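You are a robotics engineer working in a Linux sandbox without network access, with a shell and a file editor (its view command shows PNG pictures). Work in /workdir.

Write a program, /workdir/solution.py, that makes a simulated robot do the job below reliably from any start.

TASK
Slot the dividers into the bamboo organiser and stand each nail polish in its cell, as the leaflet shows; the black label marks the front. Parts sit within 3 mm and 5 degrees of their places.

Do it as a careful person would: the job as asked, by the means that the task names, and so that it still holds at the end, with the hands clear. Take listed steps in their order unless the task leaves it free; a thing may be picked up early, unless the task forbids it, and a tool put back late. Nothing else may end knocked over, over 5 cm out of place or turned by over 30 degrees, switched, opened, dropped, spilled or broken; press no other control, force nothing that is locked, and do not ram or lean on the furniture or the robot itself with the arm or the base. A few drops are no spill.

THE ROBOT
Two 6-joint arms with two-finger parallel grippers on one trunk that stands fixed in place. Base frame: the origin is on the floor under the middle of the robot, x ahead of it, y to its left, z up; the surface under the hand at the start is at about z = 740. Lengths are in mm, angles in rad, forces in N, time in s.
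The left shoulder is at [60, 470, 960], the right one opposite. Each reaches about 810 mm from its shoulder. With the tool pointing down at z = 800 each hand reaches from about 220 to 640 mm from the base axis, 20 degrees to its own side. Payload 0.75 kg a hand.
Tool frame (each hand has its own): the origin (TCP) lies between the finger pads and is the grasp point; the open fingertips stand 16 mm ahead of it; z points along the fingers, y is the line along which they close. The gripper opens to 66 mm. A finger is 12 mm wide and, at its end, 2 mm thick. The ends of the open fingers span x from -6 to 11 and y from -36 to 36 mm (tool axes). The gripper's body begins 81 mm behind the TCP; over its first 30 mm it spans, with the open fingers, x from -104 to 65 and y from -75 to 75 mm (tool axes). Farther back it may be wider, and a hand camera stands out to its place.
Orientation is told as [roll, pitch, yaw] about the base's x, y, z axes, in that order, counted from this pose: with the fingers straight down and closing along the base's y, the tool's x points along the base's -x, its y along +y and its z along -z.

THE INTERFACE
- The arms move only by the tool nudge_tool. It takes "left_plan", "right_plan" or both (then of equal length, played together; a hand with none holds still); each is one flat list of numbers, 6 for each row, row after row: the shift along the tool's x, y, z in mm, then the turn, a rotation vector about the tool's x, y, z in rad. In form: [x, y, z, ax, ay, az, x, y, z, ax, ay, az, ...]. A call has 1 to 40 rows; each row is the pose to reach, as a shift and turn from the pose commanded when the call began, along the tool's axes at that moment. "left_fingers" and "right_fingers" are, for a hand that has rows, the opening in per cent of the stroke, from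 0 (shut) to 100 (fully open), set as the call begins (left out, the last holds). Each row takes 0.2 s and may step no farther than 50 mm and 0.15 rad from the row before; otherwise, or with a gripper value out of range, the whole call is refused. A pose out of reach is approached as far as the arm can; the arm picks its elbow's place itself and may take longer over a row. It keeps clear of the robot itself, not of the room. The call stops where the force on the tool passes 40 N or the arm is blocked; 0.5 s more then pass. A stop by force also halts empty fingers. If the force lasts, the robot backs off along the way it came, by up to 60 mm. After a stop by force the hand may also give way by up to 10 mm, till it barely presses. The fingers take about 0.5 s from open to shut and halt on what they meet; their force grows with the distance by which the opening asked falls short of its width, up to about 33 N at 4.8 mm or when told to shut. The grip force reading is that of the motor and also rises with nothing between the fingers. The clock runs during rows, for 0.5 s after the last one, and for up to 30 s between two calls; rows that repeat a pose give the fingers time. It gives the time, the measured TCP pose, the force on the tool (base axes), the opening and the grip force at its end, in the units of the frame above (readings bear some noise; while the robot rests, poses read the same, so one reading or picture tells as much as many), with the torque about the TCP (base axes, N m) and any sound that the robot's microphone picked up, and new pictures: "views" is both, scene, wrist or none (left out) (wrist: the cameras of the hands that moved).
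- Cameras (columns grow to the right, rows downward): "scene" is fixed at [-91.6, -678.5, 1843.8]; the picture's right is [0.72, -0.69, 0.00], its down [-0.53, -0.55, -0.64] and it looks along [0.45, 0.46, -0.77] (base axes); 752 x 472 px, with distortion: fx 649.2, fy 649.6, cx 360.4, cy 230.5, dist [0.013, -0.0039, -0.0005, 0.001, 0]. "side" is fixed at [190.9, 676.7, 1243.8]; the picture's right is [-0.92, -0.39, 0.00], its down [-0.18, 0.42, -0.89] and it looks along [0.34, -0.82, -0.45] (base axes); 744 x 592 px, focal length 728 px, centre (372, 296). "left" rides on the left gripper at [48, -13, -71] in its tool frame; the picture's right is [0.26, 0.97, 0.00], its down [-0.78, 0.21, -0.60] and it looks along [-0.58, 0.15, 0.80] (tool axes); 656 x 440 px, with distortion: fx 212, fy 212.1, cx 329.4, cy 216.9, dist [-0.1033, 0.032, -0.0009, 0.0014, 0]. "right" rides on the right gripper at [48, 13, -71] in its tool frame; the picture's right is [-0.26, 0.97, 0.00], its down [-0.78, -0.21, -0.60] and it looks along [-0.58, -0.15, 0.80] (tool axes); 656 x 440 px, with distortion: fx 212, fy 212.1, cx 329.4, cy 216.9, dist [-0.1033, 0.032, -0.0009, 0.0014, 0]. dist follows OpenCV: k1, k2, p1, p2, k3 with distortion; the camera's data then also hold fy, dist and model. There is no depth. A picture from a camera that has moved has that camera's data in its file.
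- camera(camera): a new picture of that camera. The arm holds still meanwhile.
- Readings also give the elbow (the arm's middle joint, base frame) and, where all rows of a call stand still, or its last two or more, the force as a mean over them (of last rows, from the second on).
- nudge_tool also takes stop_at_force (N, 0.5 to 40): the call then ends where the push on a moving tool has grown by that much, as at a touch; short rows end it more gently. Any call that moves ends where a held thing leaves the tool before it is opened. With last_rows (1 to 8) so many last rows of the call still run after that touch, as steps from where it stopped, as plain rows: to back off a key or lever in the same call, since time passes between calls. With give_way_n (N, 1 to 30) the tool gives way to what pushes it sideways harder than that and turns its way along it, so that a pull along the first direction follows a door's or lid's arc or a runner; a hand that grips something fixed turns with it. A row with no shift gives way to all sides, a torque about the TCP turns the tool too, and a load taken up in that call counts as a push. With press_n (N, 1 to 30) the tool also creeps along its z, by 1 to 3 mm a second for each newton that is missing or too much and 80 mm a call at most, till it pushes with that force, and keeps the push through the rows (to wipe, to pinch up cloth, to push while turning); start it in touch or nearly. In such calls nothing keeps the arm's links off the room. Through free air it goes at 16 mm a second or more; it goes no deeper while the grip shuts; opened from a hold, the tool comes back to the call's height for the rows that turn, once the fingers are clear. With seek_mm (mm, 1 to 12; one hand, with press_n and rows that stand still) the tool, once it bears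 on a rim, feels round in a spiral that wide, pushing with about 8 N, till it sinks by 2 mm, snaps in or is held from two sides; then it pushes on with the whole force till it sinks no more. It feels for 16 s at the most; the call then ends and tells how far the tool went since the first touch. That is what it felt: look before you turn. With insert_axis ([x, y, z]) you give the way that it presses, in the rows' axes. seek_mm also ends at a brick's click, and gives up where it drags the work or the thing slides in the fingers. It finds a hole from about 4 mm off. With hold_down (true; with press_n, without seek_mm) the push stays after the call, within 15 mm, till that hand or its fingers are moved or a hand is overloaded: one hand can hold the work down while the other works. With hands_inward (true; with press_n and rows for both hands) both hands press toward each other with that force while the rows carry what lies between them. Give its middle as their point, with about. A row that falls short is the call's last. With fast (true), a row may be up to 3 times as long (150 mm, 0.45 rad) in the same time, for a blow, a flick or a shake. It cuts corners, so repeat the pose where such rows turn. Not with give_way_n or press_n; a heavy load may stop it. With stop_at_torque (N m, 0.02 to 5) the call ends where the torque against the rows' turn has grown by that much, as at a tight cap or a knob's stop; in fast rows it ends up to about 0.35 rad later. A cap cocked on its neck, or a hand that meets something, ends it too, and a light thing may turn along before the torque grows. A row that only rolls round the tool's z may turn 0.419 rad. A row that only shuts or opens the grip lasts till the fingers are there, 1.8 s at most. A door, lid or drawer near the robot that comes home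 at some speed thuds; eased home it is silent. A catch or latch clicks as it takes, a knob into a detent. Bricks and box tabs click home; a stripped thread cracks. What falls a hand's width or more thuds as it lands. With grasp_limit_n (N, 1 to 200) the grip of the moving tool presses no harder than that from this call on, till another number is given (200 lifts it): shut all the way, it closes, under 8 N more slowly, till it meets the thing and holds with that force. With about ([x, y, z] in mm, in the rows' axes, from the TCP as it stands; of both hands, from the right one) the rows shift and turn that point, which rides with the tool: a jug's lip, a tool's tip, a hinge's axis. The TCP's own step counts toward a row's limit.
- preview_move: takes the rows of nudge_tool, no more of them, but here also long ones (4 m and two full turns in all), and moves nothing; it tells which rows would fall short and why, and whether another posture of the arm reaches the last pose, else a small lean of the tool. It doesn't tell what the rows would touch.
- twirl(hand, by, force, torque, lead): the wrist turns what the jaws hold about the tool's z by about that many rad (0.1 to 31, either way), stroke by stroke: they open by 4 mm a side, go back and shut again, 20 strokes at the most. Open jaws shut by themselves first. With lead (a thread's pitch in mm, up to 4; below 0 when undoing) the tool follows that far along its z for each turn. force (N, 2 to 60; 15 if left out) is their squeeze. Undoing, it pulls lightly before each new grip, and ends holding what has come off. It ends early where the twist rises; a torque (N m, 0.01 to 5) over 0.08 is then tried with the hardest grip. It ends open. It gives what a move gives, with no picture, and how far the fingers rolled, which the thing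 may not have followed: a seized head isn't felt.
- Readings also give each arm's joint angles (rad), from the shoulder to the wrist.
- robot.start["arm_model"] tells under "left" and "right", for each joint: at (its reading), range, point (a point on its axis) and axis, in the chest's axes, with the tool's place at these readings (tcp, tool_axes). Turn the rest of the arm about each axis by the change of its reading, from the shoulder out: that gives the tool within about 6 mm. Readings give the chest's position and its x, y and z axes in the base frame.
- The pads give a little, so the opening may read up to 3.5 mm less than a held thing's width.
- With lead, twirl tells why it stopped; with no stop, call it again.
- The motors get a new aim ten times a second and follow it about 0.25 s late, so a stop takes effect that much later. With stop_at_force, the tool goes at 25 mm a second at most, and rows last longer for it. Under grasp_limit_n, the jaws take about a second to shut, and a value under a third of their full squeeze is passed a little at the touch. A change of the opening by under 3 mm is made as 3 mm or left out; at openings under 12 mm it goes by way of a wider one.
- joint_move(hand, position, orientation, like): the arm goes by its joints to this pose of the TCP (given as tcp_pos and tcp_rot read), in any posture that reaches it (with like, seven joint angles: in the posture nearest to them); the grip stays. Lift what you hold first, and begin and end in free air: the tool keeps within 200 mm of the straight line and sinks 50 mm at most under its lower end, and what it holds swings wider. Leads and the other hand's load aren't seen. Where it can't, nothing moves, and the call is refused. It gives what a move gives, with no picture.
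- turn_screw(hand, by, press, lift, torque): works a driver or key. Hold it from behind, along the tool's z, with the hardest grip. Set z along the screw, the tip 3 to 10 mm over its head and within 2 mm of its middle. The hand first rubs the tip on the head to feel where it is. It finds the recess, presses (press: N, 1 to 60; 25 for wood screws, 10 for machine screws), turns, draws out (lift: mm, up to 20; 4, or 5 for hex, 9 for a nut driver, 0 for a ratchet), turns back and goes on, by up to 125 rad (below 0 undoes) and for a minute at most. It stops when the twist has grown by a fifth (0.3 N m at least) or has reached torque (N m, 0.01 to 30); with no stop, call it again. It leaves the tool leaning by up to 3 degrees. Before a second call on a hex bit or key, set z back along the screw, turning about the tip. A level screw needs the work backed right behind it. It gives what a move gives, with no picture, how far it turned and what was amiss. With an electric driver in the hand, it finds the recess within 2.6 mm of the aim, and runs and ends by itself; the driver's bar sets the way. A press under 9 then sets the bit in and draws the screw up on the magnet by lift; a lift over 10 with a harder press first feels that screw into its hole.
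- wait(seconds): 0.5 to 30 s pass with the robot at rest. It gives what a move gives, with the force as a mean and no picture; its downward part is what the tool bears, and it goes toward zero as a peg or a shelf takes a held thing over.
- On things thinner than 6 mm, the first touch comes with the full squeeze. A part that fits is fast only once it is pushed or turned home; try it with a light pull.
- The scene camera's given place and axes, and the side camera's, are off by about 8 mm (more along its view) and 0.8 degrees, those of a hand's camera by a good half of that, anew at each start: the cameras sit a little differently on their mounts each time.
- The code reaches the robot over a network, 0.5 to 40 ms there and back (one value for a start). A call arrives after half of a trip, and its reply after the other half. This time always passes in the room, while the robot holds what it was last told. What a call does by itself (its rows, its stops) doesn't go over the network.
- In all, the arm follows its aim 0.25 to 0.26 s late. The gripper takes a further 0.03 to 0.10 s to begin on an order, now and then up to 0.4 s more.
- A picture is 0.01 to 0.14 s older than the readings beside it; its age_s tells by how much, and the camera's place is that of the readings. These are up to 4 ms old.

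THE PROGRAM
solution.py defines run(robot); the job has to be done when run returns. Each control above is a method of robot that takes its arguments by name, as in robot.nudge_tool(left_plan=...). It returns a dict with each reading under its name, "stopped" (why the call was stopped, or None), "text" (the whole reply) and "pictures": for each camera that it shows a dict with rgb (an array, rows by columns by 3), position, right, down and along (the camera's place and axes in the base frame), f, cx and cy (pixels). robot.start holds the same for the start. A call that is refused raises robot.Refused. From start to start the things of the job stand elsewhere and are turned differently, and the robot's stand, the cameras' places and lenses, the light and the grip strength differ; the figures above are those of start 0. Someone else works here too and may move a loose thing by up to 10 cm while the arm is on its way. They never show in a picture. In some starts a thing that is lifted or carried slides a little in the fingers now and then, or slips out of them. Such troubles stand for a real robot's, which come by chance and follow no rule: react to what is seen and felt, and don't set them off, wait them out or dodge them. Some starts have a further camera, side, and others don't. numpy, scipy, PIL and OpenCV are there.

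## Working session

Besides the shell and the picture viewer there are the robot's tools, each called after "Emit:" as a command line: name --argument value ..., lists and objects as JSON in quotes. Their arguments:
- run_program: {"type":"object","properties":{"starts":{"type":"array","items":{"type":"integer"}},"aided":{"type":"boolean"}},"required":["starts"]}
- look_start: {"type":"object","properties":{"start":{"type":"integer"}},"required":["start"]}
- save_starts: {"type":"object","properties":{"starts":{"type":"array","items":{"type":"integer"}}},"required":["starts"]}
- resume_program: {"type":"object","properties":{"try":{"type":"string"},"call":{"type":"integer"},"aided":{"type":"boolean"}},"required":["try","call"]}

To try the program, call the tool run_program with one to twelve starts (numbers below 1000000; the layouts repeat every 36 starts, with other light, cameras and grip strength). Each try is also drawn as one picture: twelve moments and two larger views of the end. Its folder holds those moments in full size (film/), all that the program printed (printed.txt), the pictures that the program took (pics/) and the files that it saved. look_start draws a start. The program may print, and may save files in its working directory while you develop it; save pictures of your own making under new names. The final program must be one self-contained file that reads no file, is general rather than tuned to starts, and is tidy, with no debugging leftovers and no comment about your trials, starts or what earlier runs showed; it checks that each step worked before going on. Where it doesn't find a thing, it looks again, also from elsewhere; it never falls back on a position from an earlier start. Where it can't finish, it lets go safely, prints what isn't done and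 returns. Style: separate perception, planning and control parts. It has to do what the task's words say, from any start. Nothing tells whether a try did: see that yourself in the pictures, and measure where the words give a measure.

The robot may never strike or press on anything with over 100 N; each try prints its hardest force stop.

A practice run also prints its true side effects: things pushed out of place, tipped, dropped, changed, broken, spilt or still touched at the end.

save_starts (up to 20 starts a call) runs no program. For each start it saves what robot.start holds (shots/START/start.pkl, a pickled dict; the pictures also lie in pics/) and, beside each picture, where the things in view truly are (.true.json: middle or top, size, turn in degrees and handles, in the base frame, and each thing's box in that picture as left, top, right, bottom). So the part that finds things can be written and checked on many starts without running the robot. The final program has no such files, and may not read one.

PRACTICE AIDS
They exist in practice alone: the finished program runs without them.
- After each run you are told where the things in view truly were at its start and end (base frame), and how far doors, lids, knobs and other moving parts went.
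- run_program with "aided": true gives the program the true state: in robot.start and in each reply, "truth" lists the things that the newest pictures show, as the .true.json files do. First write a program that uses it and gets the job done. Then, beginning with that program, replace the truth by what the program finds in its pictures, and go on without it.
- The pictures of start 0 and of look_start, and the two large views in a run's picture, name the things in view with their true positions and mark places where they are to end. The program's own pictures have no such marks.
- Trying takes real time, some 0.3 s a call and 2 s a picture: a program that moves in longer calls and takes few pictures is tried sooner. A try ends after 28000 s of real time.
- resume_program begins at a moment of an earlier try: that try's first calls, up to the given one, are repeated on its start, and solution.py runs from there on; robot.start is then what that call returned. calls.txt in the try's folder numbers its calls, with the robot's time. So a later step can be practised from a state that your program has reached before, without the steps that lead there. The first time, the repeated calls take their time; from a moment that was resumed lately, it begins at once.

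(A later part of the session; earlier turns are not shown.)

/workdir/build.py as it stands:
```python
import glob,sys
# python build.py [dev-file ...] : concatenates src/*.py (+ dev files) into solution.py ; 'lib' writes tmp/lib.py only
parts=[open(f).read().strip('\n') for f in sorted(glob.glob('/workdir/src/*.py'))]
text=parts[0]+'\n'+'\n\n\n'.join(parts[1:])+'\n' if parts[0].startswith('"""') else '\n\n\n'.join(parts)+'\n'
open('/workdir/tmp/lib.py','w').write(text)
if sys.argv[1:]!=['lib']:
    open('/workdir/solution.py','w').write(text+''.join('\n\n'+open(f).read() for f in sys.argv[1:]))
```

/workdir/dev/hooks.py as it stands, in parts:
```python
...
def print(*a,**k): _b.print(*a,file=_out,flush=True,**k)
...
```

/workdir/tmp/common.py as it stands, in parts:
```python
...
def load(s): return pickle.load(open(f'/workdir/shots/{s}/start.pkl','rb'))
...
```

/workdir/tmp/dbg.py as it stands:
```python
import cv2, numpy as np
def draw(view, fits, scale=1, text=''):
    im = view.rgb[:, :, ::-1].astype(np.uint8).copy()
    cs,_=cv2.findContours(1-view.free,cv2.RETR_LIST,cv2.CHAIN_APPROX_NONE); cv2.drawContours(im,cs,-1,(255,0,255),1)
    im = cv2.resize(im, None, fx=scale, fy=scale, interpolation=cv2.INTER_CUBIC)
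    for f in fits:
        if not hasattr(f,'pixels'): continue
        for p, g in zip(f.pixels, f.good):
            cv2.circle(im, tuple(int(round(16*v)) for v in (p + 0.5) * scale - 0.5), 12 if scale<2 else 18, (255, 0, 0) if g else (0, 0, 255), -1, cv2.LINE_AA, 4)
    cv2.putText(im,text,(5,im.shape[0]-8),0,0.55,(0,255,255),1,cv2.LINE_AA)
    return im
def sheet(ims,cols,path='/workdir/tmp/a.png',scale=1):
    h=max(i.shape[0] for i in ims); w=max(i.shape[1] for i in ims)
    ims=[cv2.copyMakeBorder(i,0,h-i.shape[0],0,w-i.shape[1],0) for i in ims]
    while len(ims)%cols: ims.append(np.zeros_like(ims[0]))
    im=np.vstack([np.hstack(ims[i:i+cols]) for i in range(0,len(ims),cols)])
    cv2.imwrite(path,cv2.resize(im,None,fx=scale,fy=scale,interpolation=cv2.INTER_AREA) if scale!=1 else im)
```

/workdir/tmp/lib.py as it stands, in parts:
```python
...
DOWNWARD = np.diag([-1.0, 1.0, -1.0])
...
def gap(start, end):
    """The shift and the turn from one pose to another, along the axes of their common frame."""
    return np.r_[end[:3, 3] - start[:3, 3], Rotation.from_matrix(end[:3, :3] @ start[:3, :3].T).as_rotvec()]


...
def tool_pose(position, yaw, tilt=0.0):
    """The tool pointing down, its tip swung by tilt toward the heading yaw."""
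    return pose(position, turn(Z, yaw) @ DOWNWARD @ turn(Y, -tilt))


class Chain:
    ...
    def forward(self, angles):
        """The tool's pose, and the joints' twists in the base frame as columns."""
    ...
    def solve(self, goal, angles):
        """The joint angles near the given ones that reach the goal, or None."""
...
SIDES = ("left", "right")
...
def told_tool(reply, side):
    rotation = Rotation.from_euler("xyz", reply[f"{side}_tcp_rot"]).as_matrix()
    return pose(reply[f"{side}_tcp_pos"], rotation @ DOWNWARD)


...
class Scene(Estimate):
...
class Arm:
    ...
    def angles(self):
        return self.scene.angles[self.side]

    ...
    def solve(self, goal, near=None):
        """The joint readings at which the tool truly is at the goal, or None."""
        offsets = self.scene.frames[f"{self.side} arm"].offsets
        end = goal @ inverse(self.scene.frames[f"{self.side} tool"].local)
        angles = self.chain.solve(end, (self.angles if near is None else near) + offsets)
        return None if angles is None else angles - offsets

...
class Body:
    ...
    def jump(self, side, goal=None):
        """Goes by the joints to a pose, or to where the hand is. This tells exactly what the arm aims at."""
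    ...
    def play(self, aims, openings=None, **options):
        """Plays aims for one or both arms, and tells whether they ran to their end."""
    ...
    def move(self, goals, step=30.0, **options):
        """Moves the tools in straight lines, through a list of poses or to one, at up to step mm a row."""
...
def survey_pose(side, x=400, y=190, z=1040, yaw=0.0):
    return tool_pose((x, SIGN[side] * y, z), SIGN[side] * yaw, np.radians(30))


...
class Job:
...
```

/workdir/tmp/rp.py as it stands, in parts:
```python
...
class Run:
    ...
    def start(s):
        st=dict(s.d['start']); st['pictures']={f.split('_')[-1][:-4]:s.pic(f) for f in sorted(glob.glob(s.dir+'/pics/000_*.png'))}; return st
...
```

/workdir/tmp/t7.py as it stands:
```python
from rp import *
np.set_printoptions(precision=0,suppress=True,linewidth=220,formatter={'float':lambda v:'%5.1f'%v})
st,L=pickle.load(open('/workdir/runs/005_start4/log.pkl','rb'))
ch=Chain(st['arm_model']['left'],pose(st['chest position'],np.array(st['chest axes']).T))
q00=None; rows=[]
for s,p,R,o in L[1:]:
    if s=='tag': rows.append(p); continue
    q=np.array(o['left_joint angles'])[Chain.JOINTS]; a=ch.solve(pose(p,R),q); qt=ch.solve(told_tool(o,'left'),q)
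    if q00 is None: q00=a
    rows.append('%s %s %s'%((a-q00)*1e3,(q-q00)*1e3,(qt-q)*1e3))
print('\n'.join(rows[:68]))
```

View /workdir/tmp/a.png

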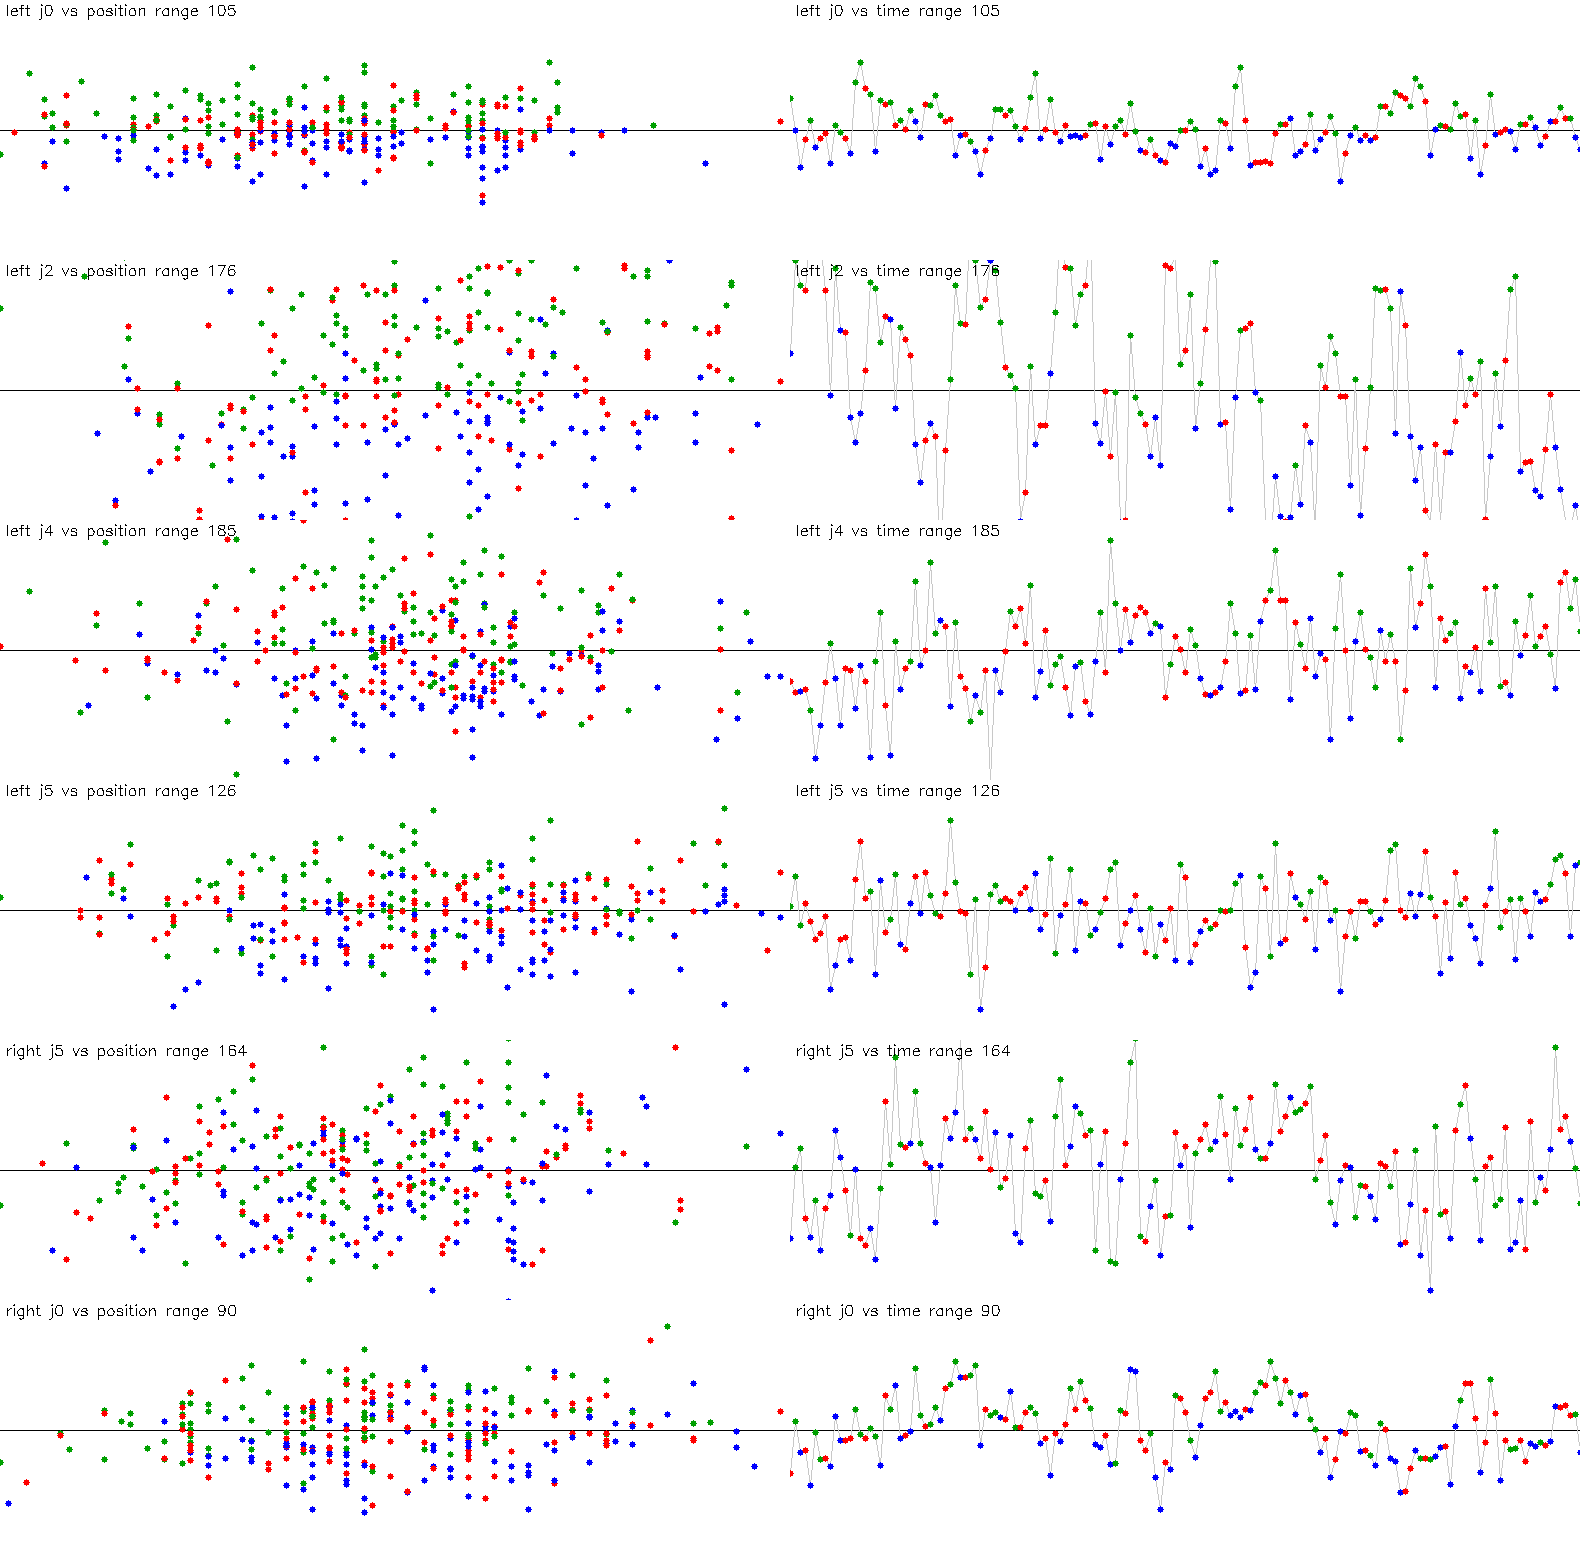

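```bash
cd /workdir/tmp && sed -i 's/rows\[:68\]/rows[68:]/' t7.py && python t7.py | cut -c1-76; cat > t10.py <<'E'
from rp import *
L=pickle.load(open(glob.glob('/workdir/runs/011*/exp.pkl')[0],'rb'))
for s in SIDES:
    a0,q0,a1,q1,qt=[np.array([l[s][k] for l in L])*1e3 for k in range(5)]
    only=np.arange(len(L))%4==3
    for sz in (20,40,60):
        k=only&(np.abs(np.abs(a1-a0)[:,1]-sz)<1); print(s,sz,k.sum(),np.std((q1-q0)[k],0))
    for lo,hi in((0,5),(5,20),(20,70)):
        k=only&(np.abs(q1-q0)[:,1]>=lo)&(np.abs(q1-q0)[:,1]<hi); print(s,'moved',lo,hi,k.sum(),np.std((q1-q0)[k],0))
    print(np.corrcoef(np.c_[(q1-q0)[only],(a1-a0)[only,1]].T))
E
python t10.py
```

```text
[ 12.1   4.9  35.2   0.0 -40.1  36.0] [ 12.6  -2.2  23.9  -5.4 -26.0  39.8] 
[ 12.1   8.0  37.0   0.0 -45.0  36.0] [ 12.6  -2.2  26.9  -3.4 -33.0  39.8] 
[ 12.1  11.1  38.7   0.0 -49.8  36.0] [ 12.6  -2.2  31.9  -3.4 -42.0  39.8] 
[ 12.1  14.3  40.4   0.0 -54.7  36.0] [ 12.6   1.8  35.9  -3.4 -47.0  38.8] 
[ 12.1  17.4  42.0   0.0 -59.5  36.0] [ 12.6   1.8  37.9  -3.4 -50.0  38.8] 
[ 12.1  20.6  43.6   0.0 -64.3  36.0] [ 12.6   6.8  38.9  -3.4 -56.0  38.8] 
[ 12.1  23.8  45.2   0.0 -69.0  36.0] [ 12.6  11.8  40.9  -3.4 -61.0  38.8] 
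[ 12.1  27.1  46.7   0.0 -73.8  36.0] [ 12.6  15.8  40.9  -3.4 -66.0  38.8] 
[ 12.1  30.4  48.1   0.0 -78.5  36.0] [ 12.6  18.8  40.9  -3.4 -71.0  38.8] 
[ 12.1  33.7  49.5   0.0 -83.2  36.0] [ 12.6  20.8  44.9  -3.4 -77.0  38.8] 
[ 12.1  37.0  50.9   0.0 -87.9  36.0] [ 12.6  24.8  44.9  -3.4 -80.0  38.8] 
slow
[ 12.1  45.5  54.1   0.1 -99.6  36.0] [ 12.6  36.8  45.9  -3.4 -89.0  38.8] 
[ 12.1  54.1  57.0   0.1 -111.1  36.0] [ 12.6  43.8  47.9  -3.4 -101.0  38.8
[ 12.1  62.9  59.6   0.1 -122.5  36.0] [ 12.6  53.8  52.9  -3.4 -117.0  38.8
[ 12.1  71.8  61.9   0.1 -133.7  36.0] [ 12.6  60.8  56.9  -3.4 -120.0  38.8
[ 12.1  80.9  63.9   0.1 -144.9  36.0] [ 12.6  71.8  56.9  -3.4 -134.0  38.8
[ 12.1  90.2  65.7   0.1 -155.9  36.0] [ 12.6  81.8  56.9  -3.4 -145.0  38.8
up
[ 12.1  84.6  64.7   0.1 -149.3  36.0] [ 12.6  81.8  58.9  -3.4 -145.0  38.8
[ 12.1  79.1  63.6   0.1 -142.7  36.0] [ 12.6  81.8  58.9  -3.4 -143.0  38.8
[ 12.1  73.6  62.4   0.1 -136.0  36.0] [ 12.6  81.8  58.9  -3.4 -136.0  38.8
[ 12.1  68.2  61.0   0.1 -129.3  36.0] [ 12.6  81.8  58.9  -3.4 -126.0  38.8
[ 12.1  62.9  59.6   0.1 -122.5  36.0] [ 12.6  79.8  58.9  -3.4 -120.0  38.8
[ 12.1  57.6  58.1   0.1 -115.7  36.0] [ 12.6  79.8  58.9  -3.4 -113.0  38.8
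[ 12.1  52.4  56.4   0.1 -108.8  36.0] [ 12.6  79.8  58.9  -3.4 -108.0  38.8
[ 12.1  47.2  54.7   0.1 -101.9  36.0] [ 12.6  79.8  56.9  -3.4 -99.0  38.8]
[ 12.1  42.1  52.8   0.0 -94.9  36.0] [ 12.6  76.8  54.9  -3.4 -91.0  39.8] 
[ 12.1  37.0  50.9   0.0 -87.9  36.0] [ 12.6  71.8  54.9  -3.4 -87.0  38.8] 
[ 12.1  32.0  48.8   0.0 -80.9  36.0] [ 11.6  64.8  52.9  -3.4 -80.0  39.8] 
[ 12.1  27.1  46.7   0.0 -73.8  36.0] [ 11.6  60.8  49.9  -3.4 -71.0  39.8] 
[ 12.1  22.2  44.4   0.0 -66.7  36.0] [ 11.6  57.8  47.9  -3.4 -64.0  39.8] 
[ 12.1  17.4  42.0   0.0 -59.5  36.0] [ 11.6  51.8  44.9  -3.4 -57.0  39.8] 
sof
[ 12.1  30.4  48.1   0.0 -78.5  36.0] [ 12.6  51.8  44.9  -3.4 -68.0  39.8] 
[ 12.1  43.7  53.5   0.0 -97.3  36.0] [ 12.6  51.8  44.9  -3.4 -87.0  39.8] 
[ 12.1  57.6  58.1   0.1 -115.7  36.0] [ 12.6  51.8  49.9  -3.4 -108.0  38.8
[ 12.1  71.8  61.9   0.1 -133.7  36.0] [ 12.6  57.8  56.9  -3.4 -126.0  38.8
[ 12.1  86.5  65.0   0.1 -151.5  36.0] [ 12.6  72.8  59.9  -3.4 -145.0  38.8
[ 12.1 101.5  67.4   0.1 -168.9  36.0] [ 12.6  92.8  61.9  -3.4 -162.0  38.8
left 20 23 [1.57 7.19 4.98 2.54 3.47 2.84]
left 40 25 [ 1.94 21.75  6.35  2.71  5.58  3.3 ]
left 60 32 [ 2.27 34.11  7.41  3.09  5.24  4.45]
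left moved 0 5 32 [1.85 1.12 5.16 2.88 4.16 3.03]
left moved 5 20 18 [ 1.35 14.36  6.6   2.56  5.14  4.01]
left moved 20 70 30 [ 2.4  39.14  7.57  3.05  5.5   4.17]
[[ 1.    0.17  0.1  -0.4  -0.04  0.48  0.2 ]
 [ 0.17  1.   -0.   -0.2   0.02  0.16  0.8 ]
 [ 0.1  -0.    1.    0.01 -0.5   0.02  0.04]
 [-0.4  -0.2   0.01  1.   -0.12 -0.46 -0.19]
 [-0.04  0.02 -0.5  -0.12  1.    0.16 -0.12]
 [ 0.48  0.16  0.02 -0.46  0.16  1.    0.01]
 [ 0.2   0.8   0.04 -0.19 -0.12  0.01  1.  ]]
right 20 35 [ 2.25 12.39  2.61  4.6   4.65  6.34]
right 40 25 [ 3.5  30.66  3.68  3.88  4.8   5.84]
right 60 20 [ 1.93 47.55  3.08  3.48  3.9   5.25]
right moved 0 5 17 [2.66 1.67 1.85 5.4  4.03 6.99]
right moved 5 20 19 [ 2.76 13.55  2.21  3.55  5.13  5.65]
right moved 20 70 43 [ 2.63 38.84  3.62  3.9   4.32  5.57]
[[ 1.   -0.08 -0.12 -0.55 -0.11  0.59 -0.14]
 [-0.08  1.    0.11  0.07 -0.24 -0.15  0.93]
 [-0.12  0.11  1.    0.01 -0.28  0.    0.19]
 [-0.55  0.07  0.01  1.   -0.02 -0.73  0.12]
 [-0.11 -0.24 -0.28 -0.02  1.    0.   -0.3 ]
 [ 0.59 -0.15  0.   -0.73  0.    1.   -0.15]
 [-0.14  0.93  0.19  0.12 -0.3  -0.15  1.  ]]
```

```bash
cd /workdir/tmp && cat > t11.py <<'E'
from rp import *
L=pickle.load(open(glob.glob('/workdir/runs/011*/exp.pkl')[0],'rb')); sc=Scene(Run('009').start())
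for s in SIDES:
    ch=sc.chains[s]; a0,q0,a1,q1,qt=[np.array([l[s][k] for l in L]) for k in range(5)]
    fr=np.array([0,21 if s=='left' else 12,6,0,0,0])*1e-3; y=q1-a1; mid=y.mean(0)
    z=np.clip(y-mid,-fr,fr); 
    A=[ch.forward(a)[0] for a in a1]; E=np.array([gap(P,ch.forward(q-mid-zz)[0]) for P,q,zz in zip(A,q1,z)])*[1,1,1,1e3,1e3,1e3]
    C=np.array([np.r_[P[:3,3],Rotation.from_matrix(P[:3,:3]@DOWNWARD).as_euler('xyz')*1e3] for P in A])
    print(s,'sd',E.std(0)); print(np.corrcoef(E.T))
    for k in range(6):
        r=E[:,k]-E[:,k].mean()
        for nm,x in (('cart',C[:,k]),('joint',a1[:,k]*1e3)):
            rr=r if nm=='cart' else (y[:,k]-mid[k]-z[:,k])*1e3
            sp=[(np.hypot(np.mean(rr*np.cos(2*np.pi*x/P)),np.mean(rr*np.sin(2*np.pi*x/P)))*2,P) for P in 1/np.linspace(1/100,1/.5,8000)]
            print(k,nm,np.round(max(sp),2),end=' ')
        print('acf',[round(float(np.mean(r[k_:]*r[:-k_])/np.var(r)),2) for k_ in (1,2,3,5)])
    D=np.array([gap(ch.forward(a)[0],P) for a,P in zip(a0,A)])*[1,1,1,1e3,1e3,1e3]
    print('corr err vs step'); print(np.corrcoef(E.T,D.T)[:6,6:])
E
python t11.py
```

```text
left sd [1.54 1.34 2.35 5.18 4.41 3.48]
[[ 1.    0.17  0.28 -0.37 -0.41  0.38]
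 [ 0.17  1.   -0.48  0.59  0.48  0.15]
 [ 0.28 -0.48  1.   -0.69 -0.6  -0.11]
 [-0.37  0.59 -0.69  1.    0.72 -0.05]
 [-0.41  0.48 -0.6   0.72  1.    0.14]
 [ 0.38  0.15 -0.11 -0.05  0.14  1.  ]]
0 cart [ 0.4  16.39] 0 joint [ 0.94 20.81] acf [0.41, 0.19, 0.13, 0.06]
1 cart [ 0.48 67.9 ] 1 joint [0.98 0.74] acf [0.35, 0.19, 0.18, 0.08]
2 cart [0.6  3.08] 2 joint [1.77 2.11] acf [0.19, 0.07, 0.02, 0.1]
3 cart [1.41 0.71] 3 joint [0.88 0.5 ] acf [0.01, -0.06, 0.07, -0.02]
4 cart [1.42 1.69] 4 joint [1.65 1.01] acf [0.01, -0.0, 0.06, -0.03]
5 cart [1.09 0.6 ] 5 joint [1.22 0.52] acf [0.12, -0.03, 0.02, -0.03]
corr err vs step
[[-0.57 -0.01 -0.16  0.24  0.25 -0.3 ]
 [ 0.04 -0.51  0.21 -0.34 -0.23  0.  ]
 [-0.3   0.26 -0.52  0.5   0.46 -0.06]
 [ 0.32 -0.44  0.47 -0.59 -0.44  0.14]
 [ 0.4  -0.34  0.48 -0.5  -0.63 -0.07]
 [-0.32 -0.16  0.11 -0.01 -0.18 -0.72]]
right sd [1.11 1.16 1.18 2.69 5.11 3.38]
[[ 1.   -0.09  0.52  0.29 -0.75 -0.16]
 [-0.09  1.    0.14  0.23 -0.14  0.31]
 [ 0.52  0.14  1.    0.37 -0.66 -0.1 ]
 [ 0.29  0.23  0.37  1.   -0.36 -0.2 ]
 [-0.75 -0.14 -0.66 -0.36  1.    0.  ]
 [-0.16  0.31 -0.1  -0.2   0.    1.  ]]
0 cart [ 0.36 81.71] 0 joint [1.45 1.03] acf [0.34, 0.08, 0.11, 0.06]
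1 cart [0.21 0.72] 1 joint [0.96 0.9 ] acf [0.56, 0.37, 0.28, 0.21]
2 cart [  0.37 100.  ] 2 joint [1.05 0.65] acf [0.17, -0.01, -0.01, -0.02]
3 cart [0.87 1.27] 3 joint [1.31 0.98] acf [0.07, 0.01, 0.03, 0.04]
4 cart [1.88 6.52] 4 joint [1.25 2.23] acf [0.22, -0.02, 0.02, 0.02]
5 cart [0.94 0.91] 5 joint [2.12 0.61] acf [0.17, 0.04, -0.05, -0.03]
corr err vs step
[[-0.6  -0.08 -0.35 -0.24  0.42  0.12]
 [-0.03 -0.41 -0.05 -0.14  0.06 -0.17]
 [-0.44 -0.16 -0.62 -0.34  0.6   0.03]
 [-0.18 -0.25 -0.27 -0.55  0.27  0.31]
 [ 0.5   0.15  0.53  0.31 -0.63 -0.01]
 [ 0.01 -0.34  0.08  0.24 -0.03 -0.59]]
```

```bash
cd /workdir && cat > dev/exp1.py <<'E'
import pickle
def run(robot):
    job=Job(robot); body=job.body; rng=np.random.default_rng(1); LOG=[]
    for s in SIDES: body.jump(s,survey_pose(s))
    body.move({'right':tool_pose((400,-380,950),0.3,np.radians(22))}); body.move({'left':tool_pose((370,-20,900),-np.pi/2,np.radians(22))})
    base={s:body.arms[s].aim.copy() for s in SIDES}; sc=np.array([.6,1.8,1.3,1,1,1])
    for i in range(200):
        speed=[1.0,2.5,6.0,2.5,1.0][i//40]; ends={}; n=1
        for s in SIDES:
            a=body.arms[s]; size=rng.choice([0,0,4,8,12,16,22],6)*1e-3*sc*np.array([1,0,1,1,1,1])
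            sg=np.where(rng.random(6)<0.5-(a.aim-base[s])/(0.12*sc),1,-1)
            if i%4==3: size[:]=0; size[1]=rng.choice([20,40])*1e-3
            ends[s]=a.aim+size*sg
            n=max(n,int(np.linalg.norm(gap(a.chain.forward(a.aim)[0],a.chain.forward(ends[s])[0])*[1,1,1,100,100,100])/speed)+1)
        pre={s:(body.arms[s].aim.copy(),body.arms[s].angles.copy()) for s in SIDES}
        body.play({s:[pre[s][0]+(ends[s]-pre[s][0])*min(1,(k+1)/n) for k in range(n+1)] for s in SIDES})
        LOG.append({s:pre[s]+(body.arms[s].aim.copy(),body.arms[s].angles.copy(),body.arms[s].chain.solve(told_tool(body.reply,s),body.arms[s].angles)) for s in SIDES})
    pickle.dump(LOG,open('exp.pkl','wb'))
E
python build.py dev/exp1.py; cat > tmp/t12.py <<'E'
from rp import *
L=pickle.load(open(glob.glob('/workdir/runs/012*/exp.pkl')[0],'rb')); sp=np.repeat([1.0,2.5,6.0,2.5,1.0],40); ims=[]
for s in SIDES:
    a0,q0,a1,q1,qt=[np.array([l[s][k] for l in L])*1e3 for k in range(5)]
    only=np.arange(len(L))%4==3
    for v in (1,2.5,6):
        k=only&(sp==v); print(s,v,'shoulder-only',np.std((q1-q0)[k],0),'still in others',np.array([np.std((q1-q0)[~only&(sp==v)&(np.abs(a1-a0)[:,j]<.1),j]) for j in range(6)]))
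    for j in range(6):
        im=np.full((300,520,3),255,np.uint8); sx=[9,3,5,8,8,8][j]; sy=[11,4,6,11,11,11][j]; c=[0,20,8,0,0,0][j]
        for g in range(-100,101,10):
            cv2.line(im,(int(260+g*sx),0),(int(260+g*sx),400),(220,220,220) if g else (0,0,0)); cv2.line(im,(0,int(150-(g-c)*sy)),(520,int(150-(g-c)*sy)),(220,220,220) if g else (0,0,0))
        for i in range(len(a0)):
            cv2.circle(im,(int(260+(a1[i,j]-q0[i,j]+c)*sx),int(150-(q1[i,j]-a1[i,j]-c)*sy)),2,{1:(0,0,255),2.5:(0,160,0),6:(255,0,0)}[sp[i]],-1)
        cv2.putText(im,'%s j%d'%(s,j),(5,15),0,.5,(0,0,0)); ims.append(im)
sheet(ims,3)
E
```

```text
(no output)
```

Emit:
run_program --starts '[4]' --aided true

```text
start 4: the program ran to its end; ended at 463 s after 204 calls; force stops 0; side effects: none; picture: runs/012_start4/film.png
truly, at the start (base frame, mm): long divider middle [568.0, 340.0, 765.0], turned -5.0 degrees; long divider middle [562.0, 274.0, 765.0], turned -5.0 degrees; long divider middle [557.0, 209.0, 765.0], turned -5.0 degrees; short divider middle [571.0, 373.0, 765.0], turned -5.0 degrees; short divider middle [565.0, 307.0, 765.0], turned -5.0 degrees; short divider middle [560.0, 242.0, 765.0], turned -5.0 degrees; short divider middle [554.0, 176.0, 765.0], turned -5.0 degrees; nail polish bottle middle [592.0, -337.0, 784.0], turned -90.0 degrees; nail polish bottle middle [528.0, -263.0, 784.0], turned -90.0 degrees; nail polish bottle middle [464.0, -337.0, 784.0], turned -90.0 degrees; nail polish bottle middle [656.0, -263.0, 784.0], turned -90.0 degrees; nail polish bottle middle [464.0, -263.0, 784.0], turned -90.0 degrees; nail polish bottle middle [528.0, -337.0, 784.0], turned -90.0 degrees; nail polish bottle middle [592.0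, -263.0, 784.0], turned -90.0 degrees; bamboo organiser middle [540.0, -40.0, 763.0], turned -90.0 degrees; white tray middle [560.0, -300.0, 745.0], turned -90.0 degrees
truly, at the end (base frame, mm): long divider middle [568.0, 340.0, 765.0], turned -5.0 degrees; long divider middle [562.0, 274.0, 765.0], turned -5.0 degrees; long divider middle [557.0, 209.0, 765.0], turned -5.0 degrees; short divider middle [571.0, 373.0, 765.0], turned -5.0 degrees; short divider middle [565.0, 307.0, 765.0], turned -5.0 degrees; short divider middle [560.0, 242.0, 765.0], turned -5.0 degrees; short divider middle [554.0, 176.0, 765.0], turned -5.0 degrees; nail polish bottle middle [592.0, -337.0, 784.0], turned -90.0 degrees; nail polish bottle middle [528.0, -263.0, 784.0], turned -90.0 degrees; nail polish bottle middle [464.0, -337.0, 784.0], turned -90.0 degrees; nail polish bottle middle [656.0, -263.0, 784.0], turned -90.0 degrees; nail polish bottle middle [464.0, -263.0, 784.0], turned -90.0 degrees; nail polish bottle middle [528.0, -337.0, 784.0], turned -90.0 degrees; nail polish bottle middle [592.0, -263.0, 784.0], turned -90.0 degrees; bamboo organiser middle [540.0, -40.0, 763.0], turned -90.0 degrees; white tray middle [560.0, -300.0, 745.0], turned -90.0 degrees
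```

```bash
cd /workdir/tmp && python t12.py
```

```text
left 1 shoulder-only [ 1.88 17.37  6.82  4.22  6.76  4.52] still in others [0.83 2.62 3.97 3.16 4.61 4.7 ]
left 2.5 shoulder-only [ 1.73 15.39  6.64  4.79  6.26  4.58] still in others [1.97 2.22 3.29 3.43 5.36 3.11]
left 6 shoulder-only [ 2.61 21.8   5.75  2.93  4.9   3.26] still in others [0.83 2.02 2.5  2.81 3.74 2.38]
right 1 shoulder-only [ 3.21 18.19  3.35  4.83  4.83  6.35] still in others [2.27 2.45 2.55 5.39 3.33 5.97]
right 2.5 shoulder-only [ 2.47 11.97  3.05  4.67  4.79  5.53] still in others [2.22 2.47 2.08 4.43 3.8  6.2 ]
right 6 shoulder-only [ 2.75 23.98  3.19  4.18  4.46  6.1 ] still in others [1.4  2.01 1.66 4.35 4.   7.53]
```

View /workdir/tmp/a.png

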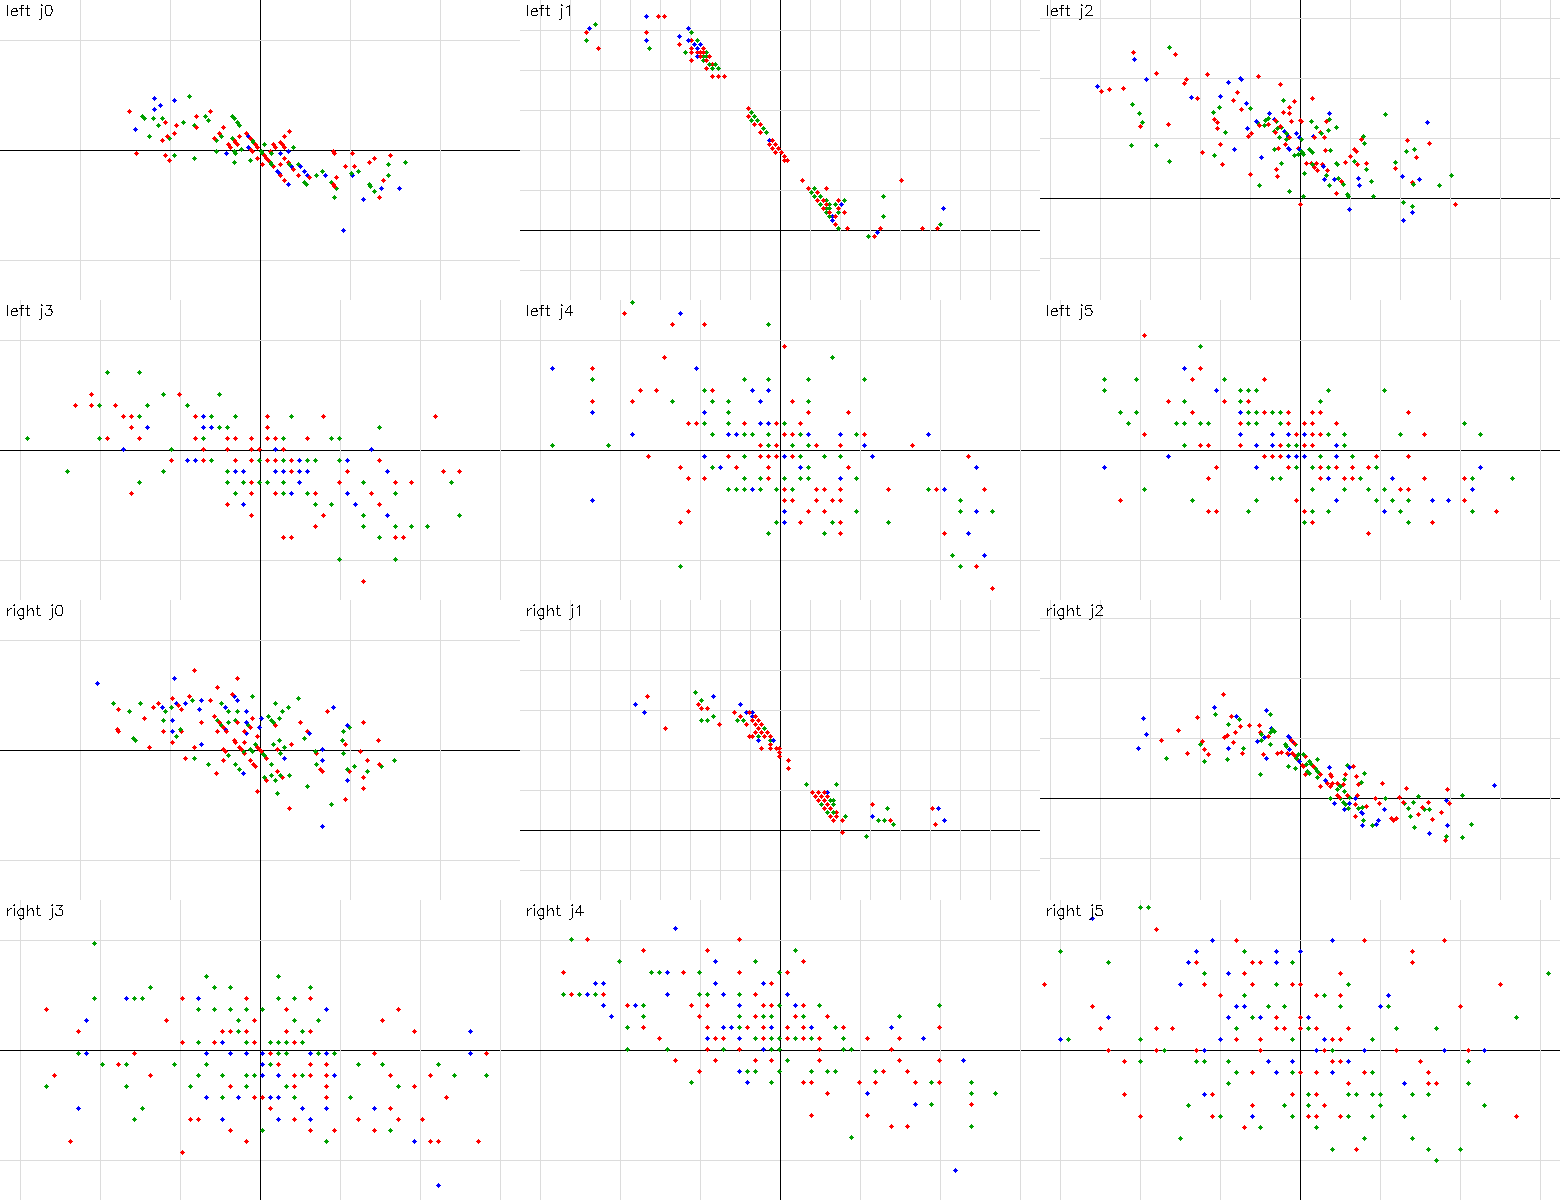

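```bash
cd /workdir && cat build.py && wc -l src/*.py dev/*.py
```

```text
import glob,sys
# python build.py [dev-file ...] : concatenates src/*.py (+ dev files) into solution.py ; 'lib' writes tmp/lib.py only
parts=[open(f).read().strip('\n') for f in sorted(glob.glob('/workdir/src/*.py'))]
text=parts[0]+'\n'+'\n\n\n'.join(parts[1:])+'\n' if parts[0].startswith('"""') else '\n\n\n'.join(parts)+'\n'
open('/workdir/tmp/lib.py','w').write(text)
if sys.argv[1:]!=['lib']:
    open('/workdir/solution.py','w').write(text+''.join('\n\n'+open(f).read() for f in sys.argv[1:]))
  149 src/10_geometry.py
  201 src/20_models.py
  260 src/30_vision.py
  103 src/40_estimate.py
  166 src/50_scene.py
  170 src/60_planning.py
  174 src/70_control.py
  268 src/80_job.py
  296 dev/core.py
   18 dev/exp1.py
   78 dev/hooks.py
   48 dev/kin0.py
 1931 total
```

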